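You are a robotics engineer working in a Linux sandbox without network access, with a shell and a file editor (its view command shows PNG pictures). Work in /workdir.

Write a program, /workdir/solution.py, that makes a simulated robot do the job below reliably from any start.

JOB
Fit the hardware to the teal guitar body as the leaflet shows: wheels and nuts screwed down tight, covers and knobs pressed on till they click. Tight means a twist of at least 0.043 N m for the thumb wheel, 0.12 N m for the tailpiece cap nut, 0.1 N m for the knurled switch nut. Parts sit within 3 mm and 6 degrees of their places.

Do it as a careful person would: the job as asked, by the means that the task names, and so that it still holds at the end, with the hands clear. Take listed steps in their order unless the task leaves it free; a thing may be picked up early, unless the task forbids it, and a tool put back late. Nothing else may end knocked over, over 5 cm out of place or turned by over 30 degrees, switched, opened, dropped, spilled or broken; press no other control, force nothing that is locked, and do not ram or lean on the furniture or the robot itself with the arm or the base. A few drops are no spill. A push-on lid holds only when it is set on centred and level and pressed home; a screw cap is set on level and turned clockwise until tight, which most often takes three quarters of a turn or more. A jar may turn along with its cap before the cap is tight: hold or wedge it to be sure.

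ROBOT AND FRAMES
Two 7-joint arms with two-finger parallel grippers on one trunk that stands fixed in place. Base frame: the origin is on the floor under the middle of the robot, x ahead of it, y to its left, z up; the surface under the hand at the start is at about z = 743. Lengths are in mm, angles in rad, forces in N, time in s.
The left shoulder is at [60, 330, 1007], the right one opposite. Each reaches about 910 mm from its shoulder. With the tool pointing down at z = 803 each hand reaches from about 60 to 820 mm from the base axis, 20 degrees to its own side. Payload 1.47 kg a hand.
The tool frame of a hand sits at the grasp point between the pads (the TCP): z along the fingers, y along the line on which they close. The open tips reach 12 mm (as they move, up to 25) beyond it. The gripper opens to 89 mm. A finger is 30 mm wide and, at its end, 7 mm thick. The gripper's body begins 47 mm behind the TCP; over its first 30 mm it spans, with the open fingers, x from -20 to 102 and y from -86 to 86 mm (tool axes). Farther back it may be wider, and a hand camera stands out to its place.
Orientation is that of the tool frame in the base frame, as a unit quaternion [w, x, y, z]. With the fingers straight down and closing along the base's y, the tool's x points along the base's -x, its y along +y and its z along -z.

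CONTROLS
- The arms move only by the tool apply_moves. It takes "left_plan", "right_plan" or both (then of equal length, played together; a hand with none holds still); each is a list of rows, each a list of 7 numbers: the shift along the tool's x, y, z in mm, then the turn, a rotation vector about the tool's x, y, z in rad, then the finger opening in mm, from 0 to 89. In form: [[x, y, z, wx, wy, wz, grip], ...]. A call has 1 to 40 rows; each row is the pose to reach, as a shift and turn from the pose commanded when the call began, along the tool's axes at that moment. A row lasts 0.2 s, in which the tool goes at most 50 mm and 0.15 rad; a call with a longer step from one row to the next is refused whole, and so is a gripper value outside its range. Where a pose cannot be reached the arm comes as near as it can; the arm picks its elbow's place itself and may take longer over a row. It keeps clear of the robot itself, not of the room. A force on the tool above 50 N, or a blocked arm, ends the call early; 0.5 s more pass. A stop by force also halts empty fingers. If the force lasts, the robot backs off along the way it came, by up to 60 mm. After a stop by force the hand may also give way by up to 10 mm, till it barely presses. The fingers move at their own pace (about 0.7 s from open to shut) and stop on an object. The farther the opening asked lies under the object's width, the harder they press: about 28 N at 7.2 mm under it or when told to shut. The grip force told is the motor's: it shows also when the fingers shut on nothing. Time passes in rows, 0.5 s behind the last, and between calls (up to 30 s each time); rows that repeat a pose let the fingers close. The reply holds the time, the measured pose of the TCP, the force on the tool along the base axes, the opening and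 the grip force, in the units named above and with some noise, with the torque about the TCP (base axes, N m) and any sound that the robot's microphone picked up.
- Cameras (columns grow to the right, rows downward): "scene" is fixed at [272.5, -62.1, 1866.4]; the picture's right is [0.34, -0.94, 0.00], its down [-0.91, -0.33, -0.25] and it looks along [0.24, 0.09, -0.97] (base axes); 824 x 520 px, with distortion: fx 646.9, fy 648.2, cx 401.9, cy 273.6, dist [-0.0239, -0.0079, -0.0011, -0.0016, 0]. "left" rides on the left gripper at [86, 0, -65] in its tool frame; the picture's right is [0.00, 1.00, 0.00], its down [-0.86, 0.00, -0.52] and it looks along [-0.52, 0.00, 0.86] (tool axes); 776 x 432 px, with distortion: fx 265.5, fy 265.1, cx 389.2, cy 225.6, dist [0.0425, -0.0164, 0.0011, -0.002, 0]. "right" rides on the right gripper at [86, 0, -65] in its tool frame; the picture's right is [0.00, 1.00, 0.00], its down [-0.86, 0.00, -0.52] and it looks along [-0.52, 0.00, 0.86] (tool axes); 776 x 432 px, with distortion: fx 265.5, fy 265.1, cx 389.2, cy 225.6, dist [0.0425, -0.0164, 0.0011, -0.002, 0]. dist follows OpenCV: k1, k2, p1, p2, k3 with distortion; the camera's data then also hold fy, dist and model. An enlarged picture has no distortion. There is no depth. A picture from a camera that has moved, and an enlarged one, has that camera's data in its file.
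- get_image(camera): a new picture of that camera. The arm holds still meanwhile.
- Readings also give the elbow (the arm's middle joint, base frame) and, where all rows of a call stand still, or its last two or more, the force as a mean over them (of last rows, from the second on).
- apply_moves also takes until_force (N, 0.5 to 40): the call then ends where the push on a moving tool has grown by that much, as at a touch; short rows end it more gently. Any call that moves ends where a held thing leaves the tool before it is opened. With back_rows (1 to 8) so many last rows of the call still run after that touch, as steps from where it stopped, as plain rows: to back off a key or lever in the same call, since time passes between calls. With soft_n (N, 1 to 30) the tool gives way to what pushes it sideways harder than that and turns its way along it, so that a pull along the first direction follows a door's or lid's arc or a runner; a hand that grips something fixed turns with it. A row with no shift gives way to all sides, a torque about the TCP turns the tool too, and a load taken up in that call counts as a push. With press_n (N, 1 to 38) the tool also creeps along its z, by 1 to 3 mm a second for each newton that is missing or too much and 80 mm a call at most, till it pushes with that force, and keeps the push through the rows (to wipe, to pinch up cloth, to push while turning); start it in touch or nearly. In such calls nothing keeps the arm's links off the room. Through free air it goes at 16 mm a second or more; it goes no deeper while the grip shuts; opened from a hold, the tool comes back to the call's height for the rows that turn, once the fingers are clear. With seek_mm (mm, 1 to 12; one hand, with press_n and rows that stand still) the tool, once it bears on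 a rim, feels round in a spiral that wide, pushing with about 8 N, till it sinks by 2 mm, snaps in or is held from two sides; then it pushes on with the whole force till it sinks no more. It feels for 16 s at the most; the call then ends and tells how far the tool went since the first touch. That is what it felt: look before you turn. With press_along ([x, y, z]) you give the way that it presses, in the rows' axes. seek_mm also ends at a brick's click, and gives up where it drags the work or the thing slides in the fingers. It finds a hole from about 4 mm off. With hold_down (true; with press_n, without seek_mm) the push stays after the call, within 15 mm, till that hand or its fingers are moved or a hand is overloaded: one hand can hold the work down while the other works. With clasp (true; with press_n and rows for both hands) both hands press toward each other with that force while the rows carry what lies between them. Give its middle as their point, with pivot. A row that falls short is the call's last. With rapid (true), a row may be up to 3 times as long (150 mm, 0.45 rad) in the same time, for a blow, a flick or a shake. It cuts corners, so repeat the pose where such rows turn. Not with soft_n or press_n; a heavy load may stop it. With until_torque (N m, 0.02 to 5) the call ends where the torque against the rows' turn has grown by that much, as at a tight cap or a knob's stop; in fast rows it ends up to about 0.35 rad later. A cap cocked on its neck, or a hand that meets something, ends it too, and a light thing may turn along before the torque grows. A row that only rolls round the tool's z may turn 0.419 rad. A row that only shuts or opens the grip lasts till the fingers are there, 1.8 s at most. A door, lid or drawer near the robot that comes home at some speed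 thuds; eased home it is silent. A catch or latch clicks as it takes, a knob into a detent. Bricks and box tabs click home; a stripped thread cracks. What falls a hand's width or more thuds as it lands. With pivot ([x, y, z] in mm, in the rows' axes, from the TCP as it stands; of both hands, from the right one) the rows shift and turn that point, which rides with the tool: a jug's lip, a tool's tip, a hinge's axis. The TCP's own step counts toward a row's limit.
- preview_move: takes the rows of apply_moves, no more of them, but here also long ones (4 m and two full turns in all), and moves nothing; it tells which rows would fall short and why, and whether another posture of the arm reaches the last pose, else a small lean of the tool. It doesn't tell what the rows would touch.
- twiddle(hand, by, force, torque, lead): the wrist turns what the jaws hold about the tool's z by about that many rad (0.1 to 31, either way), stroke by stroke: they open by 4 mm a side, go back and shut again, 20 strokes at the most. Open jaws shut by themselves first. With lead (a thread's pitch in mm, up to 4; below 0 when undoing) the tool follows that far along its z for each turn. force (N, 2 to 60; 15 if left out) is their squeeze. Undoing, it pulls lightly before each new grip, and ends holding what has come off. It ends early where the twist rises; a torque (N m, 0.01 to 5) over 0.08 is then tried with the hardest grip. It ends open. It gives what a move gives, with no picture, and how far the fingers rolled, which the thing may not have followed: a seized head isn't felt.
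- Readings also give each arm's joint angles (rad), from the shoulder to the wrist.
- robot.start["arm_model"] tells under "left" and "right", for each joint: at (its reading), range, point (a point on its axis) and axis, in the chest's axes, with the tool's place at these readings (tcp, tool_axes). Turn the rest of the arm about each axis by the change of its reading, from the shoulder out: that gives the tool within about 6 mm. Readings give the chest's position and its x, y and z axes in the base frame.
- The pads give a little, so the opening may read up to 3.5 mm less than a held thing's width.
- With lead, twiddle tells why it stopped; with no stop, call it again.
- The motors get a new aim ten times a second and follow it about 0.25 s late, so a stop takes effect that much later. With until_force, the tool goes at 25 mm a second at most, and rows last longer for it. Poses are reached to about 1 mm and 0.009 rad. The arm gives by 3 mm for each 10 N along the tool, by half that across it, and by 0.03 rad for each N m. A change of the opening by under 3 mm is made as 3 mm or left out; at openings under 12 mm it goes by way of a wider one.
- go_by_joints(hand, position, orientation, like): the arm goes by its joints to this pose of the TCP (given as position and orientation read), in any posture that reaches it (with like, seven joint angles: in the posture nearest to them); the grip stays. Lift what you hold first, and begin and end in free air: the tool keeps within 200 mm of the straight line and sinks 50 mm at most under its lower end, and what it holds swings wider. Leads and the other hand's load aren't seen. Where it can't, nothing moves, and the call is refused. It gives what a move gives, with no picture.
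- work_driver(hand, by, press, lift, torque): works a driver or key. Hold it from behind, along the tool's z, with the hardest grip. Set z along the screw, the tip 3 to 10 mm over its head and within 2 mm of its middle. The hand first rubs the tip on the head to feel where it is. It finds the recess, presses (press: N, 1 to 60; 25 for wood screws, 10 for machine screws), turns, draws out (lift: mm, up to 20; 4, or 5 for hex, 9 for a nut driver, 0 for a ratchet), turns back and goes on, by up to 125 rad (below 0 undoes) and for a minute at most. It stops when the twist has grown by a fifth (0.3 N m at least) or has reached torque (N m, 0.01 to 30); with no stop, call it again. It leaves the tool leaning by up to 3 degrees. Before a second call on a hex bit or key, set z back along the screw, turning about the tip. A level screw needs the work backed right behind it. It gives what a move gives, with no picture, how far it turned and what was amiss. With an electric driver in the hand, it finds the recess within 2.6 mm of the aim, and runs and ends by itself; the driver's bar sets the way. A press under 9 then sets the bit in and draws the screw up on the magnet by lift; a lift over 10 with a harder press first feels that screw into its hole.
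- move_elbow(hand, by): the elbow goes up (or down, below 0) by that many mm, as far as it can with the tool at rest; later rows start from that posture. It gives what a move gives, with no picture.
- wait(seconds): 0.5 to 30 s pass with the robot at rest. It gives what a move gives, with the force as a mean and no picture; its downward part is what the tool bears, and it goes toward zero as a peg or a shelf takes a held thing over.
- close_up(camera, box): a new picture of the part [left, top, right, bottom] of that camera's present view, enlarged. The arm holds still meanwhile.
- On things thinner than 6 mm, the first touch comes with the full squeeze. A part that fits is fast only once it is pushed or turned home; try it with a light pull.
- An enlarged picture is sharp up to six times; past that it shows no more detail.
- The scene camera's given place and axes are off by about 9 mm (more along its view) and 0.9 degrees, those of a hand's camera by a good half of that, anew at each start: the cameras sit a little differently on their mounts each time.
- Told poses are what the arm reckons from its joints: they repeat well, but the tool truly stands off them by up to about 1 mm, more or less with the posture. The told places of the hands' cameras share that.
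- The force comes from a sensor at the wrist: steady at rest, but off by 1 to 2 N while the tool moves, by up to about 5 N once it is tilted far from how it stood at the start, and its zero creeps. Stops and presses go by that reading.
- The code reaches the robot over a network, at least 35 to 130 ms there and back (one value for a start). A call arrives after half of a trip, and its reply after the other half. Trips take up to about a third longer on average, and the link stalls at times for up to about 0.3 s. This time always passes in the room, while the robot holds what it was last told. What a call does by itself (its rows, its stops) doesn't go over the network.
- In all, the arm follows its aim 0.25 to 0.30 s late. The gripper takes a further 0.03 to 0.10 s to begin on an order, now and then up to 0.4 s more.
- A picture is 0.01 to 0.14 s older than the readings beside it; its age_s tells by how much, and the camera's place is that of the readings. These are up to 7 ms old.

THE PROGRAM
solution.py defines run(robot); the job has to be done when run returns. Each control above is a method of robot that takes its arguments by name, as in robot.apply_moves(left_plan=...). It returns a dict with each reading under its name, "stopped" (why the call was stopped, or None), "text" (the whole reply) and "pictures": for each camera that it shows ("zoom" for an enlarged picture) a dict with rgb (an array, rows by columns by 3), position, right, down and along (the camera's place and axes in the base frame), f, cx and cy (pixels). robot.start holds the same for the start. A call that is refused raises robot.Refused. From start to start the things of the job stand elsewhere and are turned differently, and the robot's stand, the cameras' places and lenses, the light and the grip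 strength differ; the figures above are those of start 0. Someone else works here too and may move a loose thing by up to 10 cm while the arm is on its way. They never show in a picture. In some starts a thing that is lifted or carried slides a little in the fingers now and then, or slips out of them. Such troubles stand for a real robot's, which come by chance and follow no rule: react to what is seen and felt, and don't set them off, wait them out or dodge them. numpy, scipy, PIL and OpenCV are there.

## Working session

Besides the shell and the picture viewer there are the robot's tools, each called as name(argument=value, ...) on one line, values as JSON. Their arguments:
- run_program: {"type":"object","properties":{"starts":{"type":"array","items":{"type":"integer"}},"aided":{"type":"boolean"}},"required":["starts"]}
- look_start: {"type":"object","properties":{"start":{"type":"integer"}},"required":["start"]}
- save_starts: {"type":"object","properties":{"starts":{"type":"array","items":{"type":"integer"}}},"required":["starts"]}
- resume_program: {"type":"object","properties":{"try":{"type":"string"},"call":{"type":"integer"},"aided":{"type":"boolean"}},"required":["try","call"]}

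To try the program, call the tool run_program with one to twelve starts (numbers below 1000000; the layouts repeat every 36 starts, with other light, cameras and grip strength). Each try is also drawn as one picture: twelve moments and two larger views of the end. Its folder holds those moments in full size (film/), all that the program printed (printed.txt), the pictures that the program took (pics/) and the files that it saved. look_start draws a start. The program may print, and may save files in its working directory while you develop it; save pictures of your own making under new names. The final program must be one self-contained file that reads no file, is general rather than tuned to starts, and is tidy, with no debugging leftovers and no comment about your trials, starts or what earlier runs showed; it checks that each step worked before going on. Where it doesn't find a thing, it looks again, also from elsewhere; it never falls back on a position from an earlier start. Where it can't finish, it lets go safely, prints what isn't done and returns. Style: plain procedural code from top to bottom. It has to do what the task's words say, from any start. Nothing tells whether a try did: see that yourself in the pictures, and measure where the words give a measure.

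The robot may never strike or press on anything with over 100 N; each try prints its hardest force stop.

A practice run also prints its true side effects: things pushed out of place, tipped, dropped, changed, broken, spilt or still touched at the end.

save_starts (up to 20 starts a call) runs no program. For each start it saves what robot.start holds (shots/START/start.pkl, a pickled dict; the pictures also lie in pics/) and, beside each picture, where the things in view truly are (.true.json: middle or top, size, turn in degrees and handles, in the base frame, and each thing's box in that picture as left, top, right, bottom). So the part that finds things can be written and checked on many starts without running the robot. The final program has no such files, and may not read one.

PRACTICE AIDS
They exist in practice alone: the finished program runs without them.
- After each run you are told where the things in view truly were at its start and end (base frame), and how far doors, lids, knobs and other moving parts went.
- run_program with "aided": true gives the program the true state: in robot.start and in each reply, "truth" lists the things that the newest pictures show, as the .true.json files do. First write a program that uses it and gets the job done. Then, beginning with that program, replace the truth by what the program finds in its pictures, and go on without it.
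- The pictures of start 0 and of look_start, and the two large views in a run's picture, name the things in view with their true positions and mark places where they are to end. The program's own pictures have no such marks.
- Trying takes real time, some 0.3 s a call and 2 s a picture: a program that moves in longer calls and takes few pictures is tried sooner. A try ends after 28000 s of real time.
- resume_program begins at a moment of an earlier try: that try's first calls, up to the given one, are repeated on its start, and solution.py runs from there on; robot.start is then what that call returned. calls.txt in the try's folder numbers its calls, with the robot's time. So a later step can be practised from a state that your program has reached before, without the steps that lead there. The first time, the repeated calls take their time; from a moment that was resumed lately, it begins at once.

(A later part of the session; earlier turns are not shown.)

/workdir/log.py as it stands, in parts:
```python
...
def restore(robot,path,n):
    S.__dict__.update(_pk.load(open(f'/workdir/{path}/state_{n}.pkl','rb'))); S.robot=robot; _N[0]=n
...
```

```bash
cd /workdir
sed -n '/CHECKPOINT/,$p' runs/020_start1/trace.txt | cut -c1-330; sed -n '/CHECKPOINT/,$p' runs/020_start0/trace.txt | cut -c1-250
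```

```text
CHECKPOINT 0 thumb wheel 152
153 156.1 apply_m l travel<park<use<approach [429.4, 327.8, 1270.7] F [0.1, 0.0, 0.0] M [0.0, 0.01, 0.01] w 88.8 j3/7 0.155 -0.017 gap 42 
154 161.0 apply_m r travel<approach<take<work [354.4, 275.4, 812.0] F [0.2, 0.3, -0.1] M [-0.04, 0.04, 0.01] w 42.4 j3/7 0.094 0.117 gap 42 
   > approach thumb wheel right cost 1 pitch 0 opening 32.6 [354.27, 275.24, 739.61] [-0.0, -0.0, -0.0]
155 close_up right look<see_again<take<work
   > see_again thumb wheel change 0.73 clear 0.96 [353.83, 275.49, 740.12] [0.0, -0.0, 0.0]
156 162.9 apply_m r settle_on<take<work<go [354.5, 276.7, 776.1] F [-0.1, 0.0, 0.1] M [0.0, -0.01, 0.0] w 32.3 j3/7 0.096 0.11 gap 42 
157 164.2 apply_m r settle_on<take<work<go [353.8, 275.7, 776.2] F [-0.1, -0.2, 0.0] M [0.04, -0.01, 0.0] w 32.3 j3/7 0.096 0.11 gap 42 
158 close_up right look<see_again<take<work
   > see_again thumb wheel change 0.11 clear 0.98 [353.76, 275.53, 740.07] [0.0, -0.0, -0.0]
159 165.7 apply_m r settle_on<take<work<go [355.0, 276.3, 774.7] F [-0.2, -0.4, 0.2] M [0.07, -0.03, 0.01] w 32.3 j3/7 0.089 0.117 gap 42 
160 167.0 apply_m r settle_on<take<work<go [353.9, 275.6, 773.7] F [0.1, -0.1, 0.1] M [0.02, 0.02, 0.01] w 32.3 j3/7 0.096 0.11 gap 42 
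161 168.6 apply_m r lower<take<work<go [353.8, 275.8, 767.3] F [0.0, -0.2, 0.4] M [0.05, -0.01, 0.0] w 32.3 j3/7 0.093 0.122 gap 42 
162 169.7 apply_m r set_opening<take<work<go [353.9, 275.8, 767.0] F [0.0, 0.0, 0.7] M [0.0, -0.02, 0.0] w 18.9 j3/7 0.087 0.127 gap 42 
163 170.8 apply_m r take<work<go [353.8, 275.8, 767.0] F [0.2, 0.0, 0.6] M [-0.01, 0.01, 0.0] w 18.9 j3/7 0.087 0.127 gap 42 
164 172.2 apply_m r take<work<go [354.1, 275.9, 786.3] F [0.2, 0.1, 0.1] M [-0.03, 0.01, 0.01] w 18.9 j3/7 0.091 0.126 gap 42 
165 175.8 apply_m r travel<bring<seat<work [454.2, -67.3, 845.3] F [0.0, -0.2, -0.1] M [0.03, 0.0, 0.0] w 18.9 j3/7 -0.072 0.049 gap 42 
166 176.9 apply_m r bring<seat<work<go [454.2, -66.9, 845.2] F [0.1, 0.0, 0.3] M [0.0, 0.01, 0.0] w 18.9 j3/7 -0.072 0.049 gap 42 
167 get_image right look<see_body<bring<seat
   > see_body change 1.74 [489.71, -120.49, 784.99] [0.002, -0.005, -0.002]
168 close_up right look<aim<seat<work
   > aim hand [0.48, -0.07, 26.92] [0.003, -0.007, -0.0] body [489.6, -120.77, 785.0] [0.002, -0.005, -0.003] part-on-body [-36.59, 53.58, 33.31] [-0.016, 0.002, -2.615]
169 178.6 apply_m r settle_on<seat<work<go [453.7, -67.2, 835.3] F [-0.5, -0.1, 0.2] M [0.01, -0.07, 0.01] w 18.9 j3/7 -0.07 0.058 gap 42 
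170 179.9 apply_m r settle_on<seat<work<go [451.6, -67.8, 834.2] F [0.0, -0.1, 0.2] M [0.02, -0.02, 0.01] w 18.9 j3/7 -0.07 0.068 gap 42 
171 181.2 apply_m r settle_on<seat<work<go [452.3, -68.3, 835.2] F [0.0, 0.2, 0.5] M [-0.03, 0.0, 0.01] w 18.9 j3/7 -0.072 0.066 gap 42 
172 close_up right look<aim<seat<work
   > aim hand [0.46, -0.12, 26.89] [0.007, -0.012, -0.0] body [489.73, -120.65, 785.0] [0.002, -0.005, -0.003] part-on-body [-38.46, 52.06, 23.12] [-0.007, 0.002, -2.624]
173 182.6 apply_m r settle_on<seat<work<go [453.2, -67.2, 832.7] F [0.2, 0.2, 0.1] M [-0.02, 0.04, 0.01] w 18.9 j3/7 -0.068 0.056 gap 42 
174 184.0 apply_m r settle_on<seat<work<go [452.5, -68.1, 832.9] F [-0.1, -0.1, -0.3] M [0.01, -0.01, 0.02] w 18.9 j3/7 -0.07 0.056 gap 42 
175 185.2 apply_m r settle_on<seat<work<go [451.9, -67.5, 831.2] F [0.1, 0.5, 0.5] M [-0.08, 0.01, 0.0] w 18.9 j3/7 -0.072 0.08 gap 42 
176 186.5 apply_m r lower<ease_down<seat<work [451.8, -67.4, 830.8] F [0.4, 0.0, 0.4] M [-0.03, -0.02, 0.01] w 18.9 j3/7 -0.072 0.082 gap 42 stopped in row 3 (right hand): the force on the tool changed by as much as was asked; the commanded pose now lies on the row's line, as far along as the tool got
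177 187.4 apply_m r ease_down<seat<work<go [451.6, -67.2, 830.9] F [0.1, 0.3, 0.8] M [-0.06, 0.01, 0.01] w 18.9 j3/7 -0.07 0.08 gap 42 
   > ease_down False [-37.34, 53.57, 19.12] [-0.004, -0.008, -2.623]
178 188.5 apply_m r seat<work<go [451.6, -67.5, 834.7] F [-0.2, -0.3, 0.4] M [0.04, -0.04, 0.02] w 18.9 j3/7 -0.07 0.082 gap 42 
179 189.8 apply_m r settle_on<seat<work<go [452.2, -68.3, 834.9] F [0.3, 0.3, 0.1] M [-0.05, 0.04, 0.01] w 18.9 j3/7 -0.07 0.068 gap 42 
180 close_up right look<aim<seat<work
   > aim hand [0.48, -0.16, 26.85] [0.011, -0.012, 0.0] body [489.42, -120.96, 785.01] [0.002, -0.005, -0.003] part-on-body [-37.99, 52.26, 23.01] [0.008, 0.002, -2.615]
181 191.2 apply_m r settle_on<seat<work<go [453.0, -67.6, 832.6] F [-0.1, 0.1, 0.2] M [-0.01, -0.01, 0.01] w 18.9 j3/7 -0.07 0.075 gap 42 
182 192.5 apply_m r settle_on<seat<work<go [451.2, -67.6, 832.2] F [0.1, 0.1, -0.2] M [-0.01, 0.02, 0.02] w 18.9 j3/7 -0.068 0.066 gap 42 
183 193.8 apply_m r settle_on<seat<work<go [451.9, -68.6, 832.4] F [0.0, 0.1, 0.2] M [-0.02, 0.0, 0.01] w 18.9 j3/7 -0.07 0.073 gap 42 
184 195.9 apply_m r lower<ease_down<seat<work [452.3, -68.5, 821.7] F [0.0, 0.2, 0.0] M [-0.04, 0.06, 0.0] w 17.6 j3/7 -0.066 0.072 gap 42 stopped in row 7 (right hand): the force on the tool changed by as much as was asked; the commanded pose now lies on the row's line, as far along as the tool got
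185 196.8 apply_m r ease_down<seat<work<go [452.0, -68.5, 822.0] F [0.2, 0.0, 0.3] M [0.01, 0.04, 0.0] w 17.6 j3/7 -0.066 0.072 gap 42 
186 198.5 apply_m r lower<ease_down<seat<work [452.1, -68.5, 815.6] F [0.3, 0.3, 0.2] M [0.01, 0.07, 0.0] w 17.6 j3/7 -0.065 0.068 gap 42 stopped in row 5 (right hand): the force on the tool changed by as much as was asked; the commanded pose now lies on the row's line, as far along as the tool got
187 199.4 apply_m r ease_down<seat<work<go [452.1, -68.5, 815.6] F [0.1, -0.2, 0.5] M [0.04, 0.05, 0.0] w 17.6 j3/7 -0.065 0.068 gap 42 
188 200.7 apply_m r lower<ease_down<seat<work [452.1, -68.5, 815.6] F [0.4, 0.2, 0.4] M [-0.03, 0.04, 0.0] w 17.6 j3/7 -0.065 0.07 gap 42 stopped in row 3 (right hand): the force on the tool changed by as much as was asked; the commanded pose now lies on the row's line, as far along as the tool got
189 201.6 apply_m r ease_down<seat<work<go [452.1, -68.5, 815.6] F [0.4, 0.5, 0.2] M [-0.05, 0.04, 0.0] w 17.6 j3/7 -0.065 0.07 gap 42 
   > ease_down True [-36.54, 52.78, 3.85] [-0.0, 0.004, -2.623]
190 202.7 apply_m r set_opening<let_go<seat<work [452.1, -68.5, 815.6] F [0.2, 0.2, 0.4] M [-0.04, 0.03, 0.01] w 26.9 j3/7 -0.065 0.07 gap 42 
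191 204.4 apply_m r let_go<seat<work<go [452.2, -68.5, 850.6] F [0.0, 0.1, 0.3] M [-0.02, 0.0, 0.01] w 26.9 j3/7 -0.063 0.075 gap 42 
192 205.7 apply_m r travel<hand_over<inspect<work [451.8, -67.7, 841.5] F [0.5, 0.3, 0.0] M [-0.05, 0.05, 0.01] w 48.8 j3/7 -0.059 0.059 gap 42 
193 206.8 apply_m r hand_over<inspect<work<go [451.7, -67.7, 841.6] F [0.2, 0.3, 0.4] M [-0.04, 0.02, 0.01] w 48.8 j3/7 -0.059 0.059 gap 42 
194 get_image right look<see_body<inspect<work
   > see_body change 0.44 [489.52, -120.53, 785.1] [0.002, -0.006, -0.002]
195 close_up right look<inspect<work<go
   > inspect thumb wheel share 0.85 [-36.95, 52.93, 3.36] [0.016, 0.009, -0.0] TRUTH [(' wheel', [453.0, -67.0, 792.0], 141.0, 0, [788.0, 795.0])]
196 208.7 apply_m r settle_on<screw<work<go [454.6, -66.7, 823.8] F [0.0, -0.1, 0.4] M [0.01, 0.0, 0.01] w 26.9 j3/7 -0.056 0.044 gap 42 
197 210.0 apply_m r settle_on<screw<work<go [452.2, -67.7, 823.8] F [0.0, 0.1, 0.3] M [-0.02, 0.0, 0.01] w 26.9 j3/7 -0.058 0.058 gap 42 
198 211.7 apply_m r lower<screw<work<go [452.4, -67.5, 815.0] F [0.4, 0.3, 0.1] M [-0.04, 0.05, 0.01] w 26.9 j3/7 -0.056 0.056 gap 42 
199 238.5 twiddle r screw<work<go [453.3, -68.0, 814.5] F [0.1, 0.5, 0.2] M [-0.06, 0.01, 0.0] w 27.5 j3/7 0.079 0.089 gap 42 fingers rolled: 6.283 | strokes: 4
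200 239.8 apply_m r settle_on<screw<work<go [452.5, -67.1, 814.4] F [0.2, -0.4, 0.5] M [0.06, 0.04, 0.0] w 27.5 j3/7 0.08 0.084 gap 42 
201 267.6 twiddle r screw<work<go [453.3, -67.9, 813.9] F [0.1, 0.0, 0.0] M [0.0, 0.01, 0.0] w 27.5 j3/7 0.161 0.103 gap 42 fingers rolled: 6.283 | strokes: 4
202 268.9 apply_m r settle_on<screw<work<go [452.6, -66.9, 814.1] F [0.0, 0.3, 0.1] M [-0.04, 0.0, 0.01] w 27.5 j3/7 0.159 0.106 gap 42 
203 270.2 apply_m r settle_on<screw<work<go [452.7, -68.3, 814.1] F [0.1, 0.7, 0.8] M [-0.1, 0.01, 0.01] w 27.5 j3/7 0.157 0.113 gap 42 
204 271.5 apply_m r settle_on<screw<work<go [452.9, -66.8, 814.0] F [-0.1, 0.4, 0.0] M [-0.07, -0.01, 0.01] w 27.5 j3/7 0.159 0.108 gap 42 
205 299.3 twiddle r screw<work<go [454.2, -67.3, 813.6] F [-0.3, 0.2, 0.3] M [-0.04, -0.04, 0.0] w 27.5 j3/7 0.204 0.122 gap 42 fingers rolled: 6.283 | strokes: 4
206 300.6 apply_m r settle_on<screw<work<go [451.8, -67.8, 813.6] F [-0.2, 0.1, -0.1] M [-0.01, -0.03, 0.01] w 27.5 j3/7 0.206 0.119 gap 42 
207 301.9 apply_m r settle_on<screw<work<go [453.2, -67.8, 813.7] F [-0.3, 0.3, 0.2] M [-0.03, -0.05, 0.0] w 27.5 j3/7 0.202 0.131 gap 42 
208 303.2 apply_m r settle_on<screw<work<go [452.0, -66.8, 813.7] F [0.2, 0.3, 0.0] M [-0.05, 0.03, 0.0] w 27.5 j3/7 0.208 0.113 gap 42 
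209 330.6 twiddle r screw<work<go [453.9, -67.6, 813.3] F [0.2, 0.4, 0.4] M [-0.06, 0.04, 0.02] w 27.5 j3/7 0.232 0.11 gap 42 fingers rolled: 6.283 | strokes: 4
210 331.9 apply_m r settle_on<screw<work<go [452.4, -67.6, 813.1] F [0.2, 0.5, 0.2] M [-0.08, 0.02, 0.01] w 27.5 j3/7 0.229 0.133 gap 42 
211 342.9 twiddle r screw<work<go [452.7, -68.0, 813.1] F [0.3, 0.4, 0.2] M [-0.06, 0.04, 0.01] w 28.0 j3/7 0.216 0.218 gap 42 fingers rolled: 0.017 | strokes: 2 | stopped: the twist at the wrist rose to the torque asked for
212 344.6 apply_m r screw<work<go [453.1, -68.0, 848.6] F [0.1, 0.6, 0.0] M [-0.09, 0.01, 0.01] w 28.0 j3/7 0.227 0.197 gap 42 
213 345.9 apply_m r travel<hand_over<inspect<work [451.9, -67.0, 841.1] F [0.1, 0.6, 0.7] M [-0.09, 0.0, 0.02] w 48.8 j3/7 0.234 0.115 gap 42 
214 347.0 apply_m r hand_over<inspect<work<go [451.9, -67.1, 841.2] F [0.0, 0.4, 1.0] M [-0.06, 0.0, 0.02] w 48.8 j3/7 0.234 0.117 gap 42 
215 get_image right look<see_body<inspect<work
   > see_body change 0.31 [489.69, -120.29, 784.96] [0.002, -0.006, -0.002]
216 close_up right look<inspect<work<go
   > inspect thumb wheel share 0.87 [-36.95, 52.94, 0.71] [0.011, 0.008, -0.0] TRUTH [(' wheel', [453.0, -67.0, 789.0], 140.0, 0, [785.0, 792.0])]
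CHECKPOINT 1 thumb wheel 216
217 350.3 apply_m r travel<approach<take<work [487.2, 178.3, 820.2] F [0.2, 0.4, 0.1] M [-0.06, 0.03, 0.01] w 40.8 j3/7 0.387 -0.532 gap 42 
   > approach thumb wheel right cost 9 pitch 0 opening 30.6 [485.92, 177.2, 748.13] [-0.009, 0.0, 0.0]
218 close_up right look<see_again<take<work
   > see_again thumb wheel change 2.29 clear 0.94 [484.76, 178.03, 747.99] [0.008, -0.002, 0.0]
219 352.4 apply_m r settle_on<take<work<go [485.9, 178.3, 784.0] F [-0.1, 0.5, 0.4] M [-0.07, -0.01, 0.01] w 30.7 j3/7 0.374 -0.518 gap 42 
220 353.7 apply_m r settle_on<take<work<go [484.6, 178.3, 784.3] F [0.0, -0.1, 0.3] M [0.02, -0.01, 0.01] w 30.7 j3/7 0.38 -0.527 gap 42 
221 close_up right look<see_again<take<work
   > see_again thumb wheel change 1.28 clear 1.00 [484.83, 178.58, 748.55] [0.009, 0.007, 0.0]
222 355.1 apply_m r settle_on<take<work<go [486.2, 178.8, 782.4] F [0.4, 0.4, -0.1] M [-0.06, 0.06, 0.01] w 30.7 j3/7 0.382 -0.529 gap 42 
223 356.5 apply_m r settle_on<take<work<go [484.9, 178.4, 782.5] F [0.1, 0.4, 0.1] M [-0.05, 0.02, 0.0] w 30.7 j3/7 0.379 -0.522 gap 42 
224 358.0 apply_m r lower<take<work<go [484.7, 178.8, 774.8] F [-0.1, 0.6, 0.2] M [-0.08, -0.02, 0.01] w 30.7 j3/7 0.375 -0.52 gap 42 
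225 359.8 apply_m r set_opening<take<work<go [484.8, 178.9, 775.1] F [0.4, 0.4, 0.2] M [-0.07, 0.05, 0.01] w 17.6 j3/7 0.375 -0.52 gap 42 
226 360.9 apply_m r take<work<go [484.8, 178.9, 775.1] F [0.3, 0.5, 0.2] M [-0.07, 0.05, 0.01] w 17.6 j3/7 0.375 -0.52 gap 42 
227 362.4 apply_m r take<work<go [485.0, 178.5, 794.9] F [0.2, 0.3, -0.1] M [-0.03, 0.04, 0.0] w 17.6 j3/7 0.382 -0.525 gap 42 
228 365.4 apply_m r travel<bring<seat<work [527.9, -67.8, 845.2] F [-0.1, 0.6, 0.2] M [-0.09, -0.01, 0.01] w 17.6 j3/7 0.202 0.051 gap 42 
229 366.5 apply_m r bring<seat<work<go [527.8, -67.4, 844.9] F [0.0, 0.4, 0.1] M [-0.06, 0.01, 0.01] w 17.6 j3/7 0.202 0.051 gap 42 
230 get_image right look<see_body<bring<seat
   > see_body change 0.24 [489.62, -120.14, 785.07] [0.002, -0.006, -0.003]
231 close_up right look<aim<seat<work
   > aim hand [0.09, -0.07, 26.55] [0.003, -0.001, 0.0] body [489.68, -120.33, 785.08] [0.002, -0.006, -0.003] part-on-body [36.32, 52.89, 32.64] [-0.013, 0.005, -2.613]
232 368.2 apply_m r settle_on<seat<work<go [529.0, -67.6, 835.0] F [0.2, 0.7, 0.0] M [-0.1, 0.05, 0.01] w 17.6 j3/7 0.197 0.066 gap 42 
233 369.5 apply_m r settle_on<seat<work<go [526.2, -67.3, 835.1] F [0.0, 1.0, 0.0] M [-0.15, 0.01, 0.0] w 17.6 j3/7 0.199 0.063 gap 42 
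234 close_up right look<aim<seat<work
   > aim hand [0.1, -0.1, 26.53] [0.006, -0.001, 0.0] body [489.65, -120.56, 785.07] [0.002, -0.006, -0.003] part-on-body [34.83, 52.79, 22.98] [-0.002, 0.002, -2.613]
235 370.9 apply_m r settle_on<seat<work<go [528.3, -67.1, 832.6] F [-0.1, 0.4, -0.1] M [-0.06, -0.01, 0.0] w 17.6 j3/7 0.195 0.072 gap 42 
236 372.2 apply_m r settle_on<seat<work<go [526.1, -67.3, 832.6] F [-0.1, 0.4, 0.1] M [-0.07, -0.02, 0.01] w 17.6 j3/7 0.195 0.072 gap 42 
237 373.5 apply_m r settle_on<seat<work<go [526.7, -68.0, 832.1] F [0.2, 0.2, -0.2] M [-0.03, 0.02, 0.01] w 17.6 j3/7 0.195 0.072 gap 42 
238 374.7 apply_m r lower<ease_down<seat<work [526.9, -67.8, 831.1] F [0.6, 0.8, 0.6] M [-0.13, 0.06, 0.0] w 17.6 j3/7 0.195 0.072 gap 42 stopped in row 3 (right hand): the force on the tool changed by as much as was asked; the commanded pose now lies on the row's line, as far along as the tool got
239 375.6 apply_m r ease_down<seat<work<go [526.9, -67.8, 831.1] F [0.4, 0.7, 0.4] M [-0.14, 0.09, 0.0] w 17.6 j3/7 0.195 0.072 gap 42 
240 378.3 apply_m r lower<ease_down<seat<work [528.0, -67.5, 815.6] F [4.7, 3.6, -1.9] M [-0.1, 0.01, 0.01] w 17.6 j3/7 0.19 0.079 gap 42 stopped in row 10 (right hand): the force on the tool changed by as much as was asked; the commanded pose now lies on the row's line, as far along as the tool got
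241 379.2 apply_m r ease_down<seat<work<go [528.0, -67.5, 815.6] F [4.2, 3.3, -1.7] M [-0.06, -0.05, 0.02] w 17.6 j3/7 0.19 0.077 gap 42 
242 380.6 apply_m r lower<ease_down<seat<work [528.0, -67.5, 815.6] F [3.0, 3.0, 0.3] M [-0.1, -0.08, 0.01] w 17.6 j3/7 0.19 0.079 gap 42 stopped in row 3 (right hand): the force on the tool changed by as much as was asked; the commanded pose now lies on the row's line, as far along as the tool got
243 381.5 apply_m r ease_down<seat<work<go [528.0, -67.5, 815.6] F [3.1, 2.8, 0.4] M [-0.08, -0.06, 0.01] w 17.6 j3/7 0.19 0.079 gap 42 
   > ease_down True [38.59, 53.3, 3.62] [0.004, 0.002, -2.621]
244 382.6 apply_m r set_opening<let_go<seat<work [526.4, -67.9, 815.3] F [0.1, 1.0, 0.0] M [-0.15, 0.03, 0.01] w 26.9 j3/7 0.19 0.077 gap 42 
245 384.3 apply_m r let_go<seat<work<go [526.8, -67.9, 851.0] F [0.0, 0.5, -0.1] M [-0.06, 0.0, -0.01] w 26.9 j3/7 0.201 0.065 gap 42 
246 385.6 apply_m r travel<hand_over<inspect<work [526.8, -67.9, 841.6] F [0.2, 0.6, -0.1] M [-0.11, 0.03, 0.01] w 48.8 j3/7 0.201 0.058 gap 42 
247 386.7 apply_m r hand_over<inspect<work<go [526.9, -67.9, 841.8] F [0.2, 1.0, -0.1] M [-0.15, 0.03, 0.01] w 48.8 j3/7 0.201 0.058 gap 42 
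248 get_image right look<see_body<inspect<work
   > see_body change 0.21 [489.48, -120.55, 784.8] [0.003, -0.008, -0.003]
249 close_up right look<inspect<work<go
   > inspect thumb wheel share 0.90 [37.01, 52.94, 2.91] [0.008, 0.003, -0.0] TRUTH [(' wheel', [527.0, -67.0, 792.0], -82.0, 0, [788.0, 795.0])]
250 388.6 apply_m r settle_on<screw<work<go [527.1, -67.6, 823.6] F [0.9, 0.5, 0.3] M [-0.06, 0.13, 0.0] w 26.9 j3/7 0.195 0.066 gap 42 
251 389.9 apply_m r settle_on<screw<work<go [527.1, -67.5, 823.7] F [0.8, 0.6, 0.3] M [-0.08, 0.11, 0.0] w 26.9 j3/7 0.195 0.066 gap 42 
252 391.4 apply_m r settle_on<screw<work<go [526.0, -67.6, 823.8] F [0.4, 0.6, 0.2] M [-0.08, 0.04, 0.0] w 26.9 j3/7 0.195 0.068 gap 42 
253 393.1 apply_m r lower<screw<work<go [526.3, -67.6, 814.8] F [0.0, 0.7, 0.6] M [-0.12, 0.0, 0.01] w 26.9 j3/7 0.19 0.079 gap 42 
254 411.7 twiddle r screw<work<go [527.2, -68.0, 814.0] F [0.5, 0.9, 0.3] M [-0.12, 0.08, 0.0] w 27.5 j3/7 -0.475 2.941 gap 42 fingers rolled: 6.283 | strokes: 3
255 414.5 apply_m r settle_on<screw<work<go [526.4, -69.1, 813.5] F [-0.1, 0.2, 0.2] M [-0.02, -0.02, 0.02] w 27.5 j3/7 -1.669 3.056 gap 42 
REFUSED apply_moves row 1 steps farther than a row can; nothing moved
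CHECKPOINT 0 thumb wheel 168
169 151.8 apply_m l travel<approach<take<work [698.5, 198.9, 813.1] F [0.0, 0.1, 0.4] M [-0.03, 0.01, 0.01] w 42.9 j3/7 0.007 0.459 gap 136 
   > approach thumb wheel left cost 0 pitch 0 opening 32.6 [698.64, 199.7, 740.56] [-0.0, 0.0, -0.0]
170 close_up left look<see_again<take<work
   > see_again thumb wheel change 2.25 clear 0.94 [696.53, 200.27, 740.08] [-0.0, 0.0, 0.0]
171 153.7 apply_m l settle_on<take<work<go [697.6, 200.3, 776.5] F [0.3, 0.0, 0.2] M [-0.02, 0.05, 0.01] w 32.9 j3/7 0.003 0.466 gap 138 
172 154.8 apply_m l settle_on<take<work<go [696.5, 199.8, 775.6] F [0.5, 0.1, 0.4] M [-0.02, 0.07, 0.0] w 32.9 j3/7 0.003 0.466 gap 138 
173 close_up left look<see_again<take<work
```

```bash
cd /workdir && ls && cat mk && wc -l p*.py log.py e12.py
```

```text
__pycache__
cal0.py
cal1.py
cal2.py
cal3.py
dev.py
dims.py
dv.py
e1.py
e10.py
e11.py
e12.py
e2.py
e3.py
e4.py
e5.py
e6.py
e7.py
e8.py
e9.py
geo.py
lay.py
log.py
mk
outl.py
outl2.py
p1.py
p2.py
p3.py
p4.py
p5.py
p6.py
p7.py
p9.py
pics
runs
sh.py
shots
solution.py
start0
t1.py
t2.py
t3.py
t4.py
t5.py
t6.py
t7.py
t8.py
tmp
tools.py
#!/bin/bash
cd /workdir; cat p1.py p2.py p3.py p4.py $(ls p5.py p6.py p7.py 2>/dev/null) p9.py "$@" > solution.py && python3 -m py_compile solution.py
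  259 p1.py
  227 p2.py
  356 p3.py
  133 p4.py
  137 p5.py
  251 p6.py
   64 p7.py
   17 p9.py
   51 log.py
   28 e12.py
 1523 total
```

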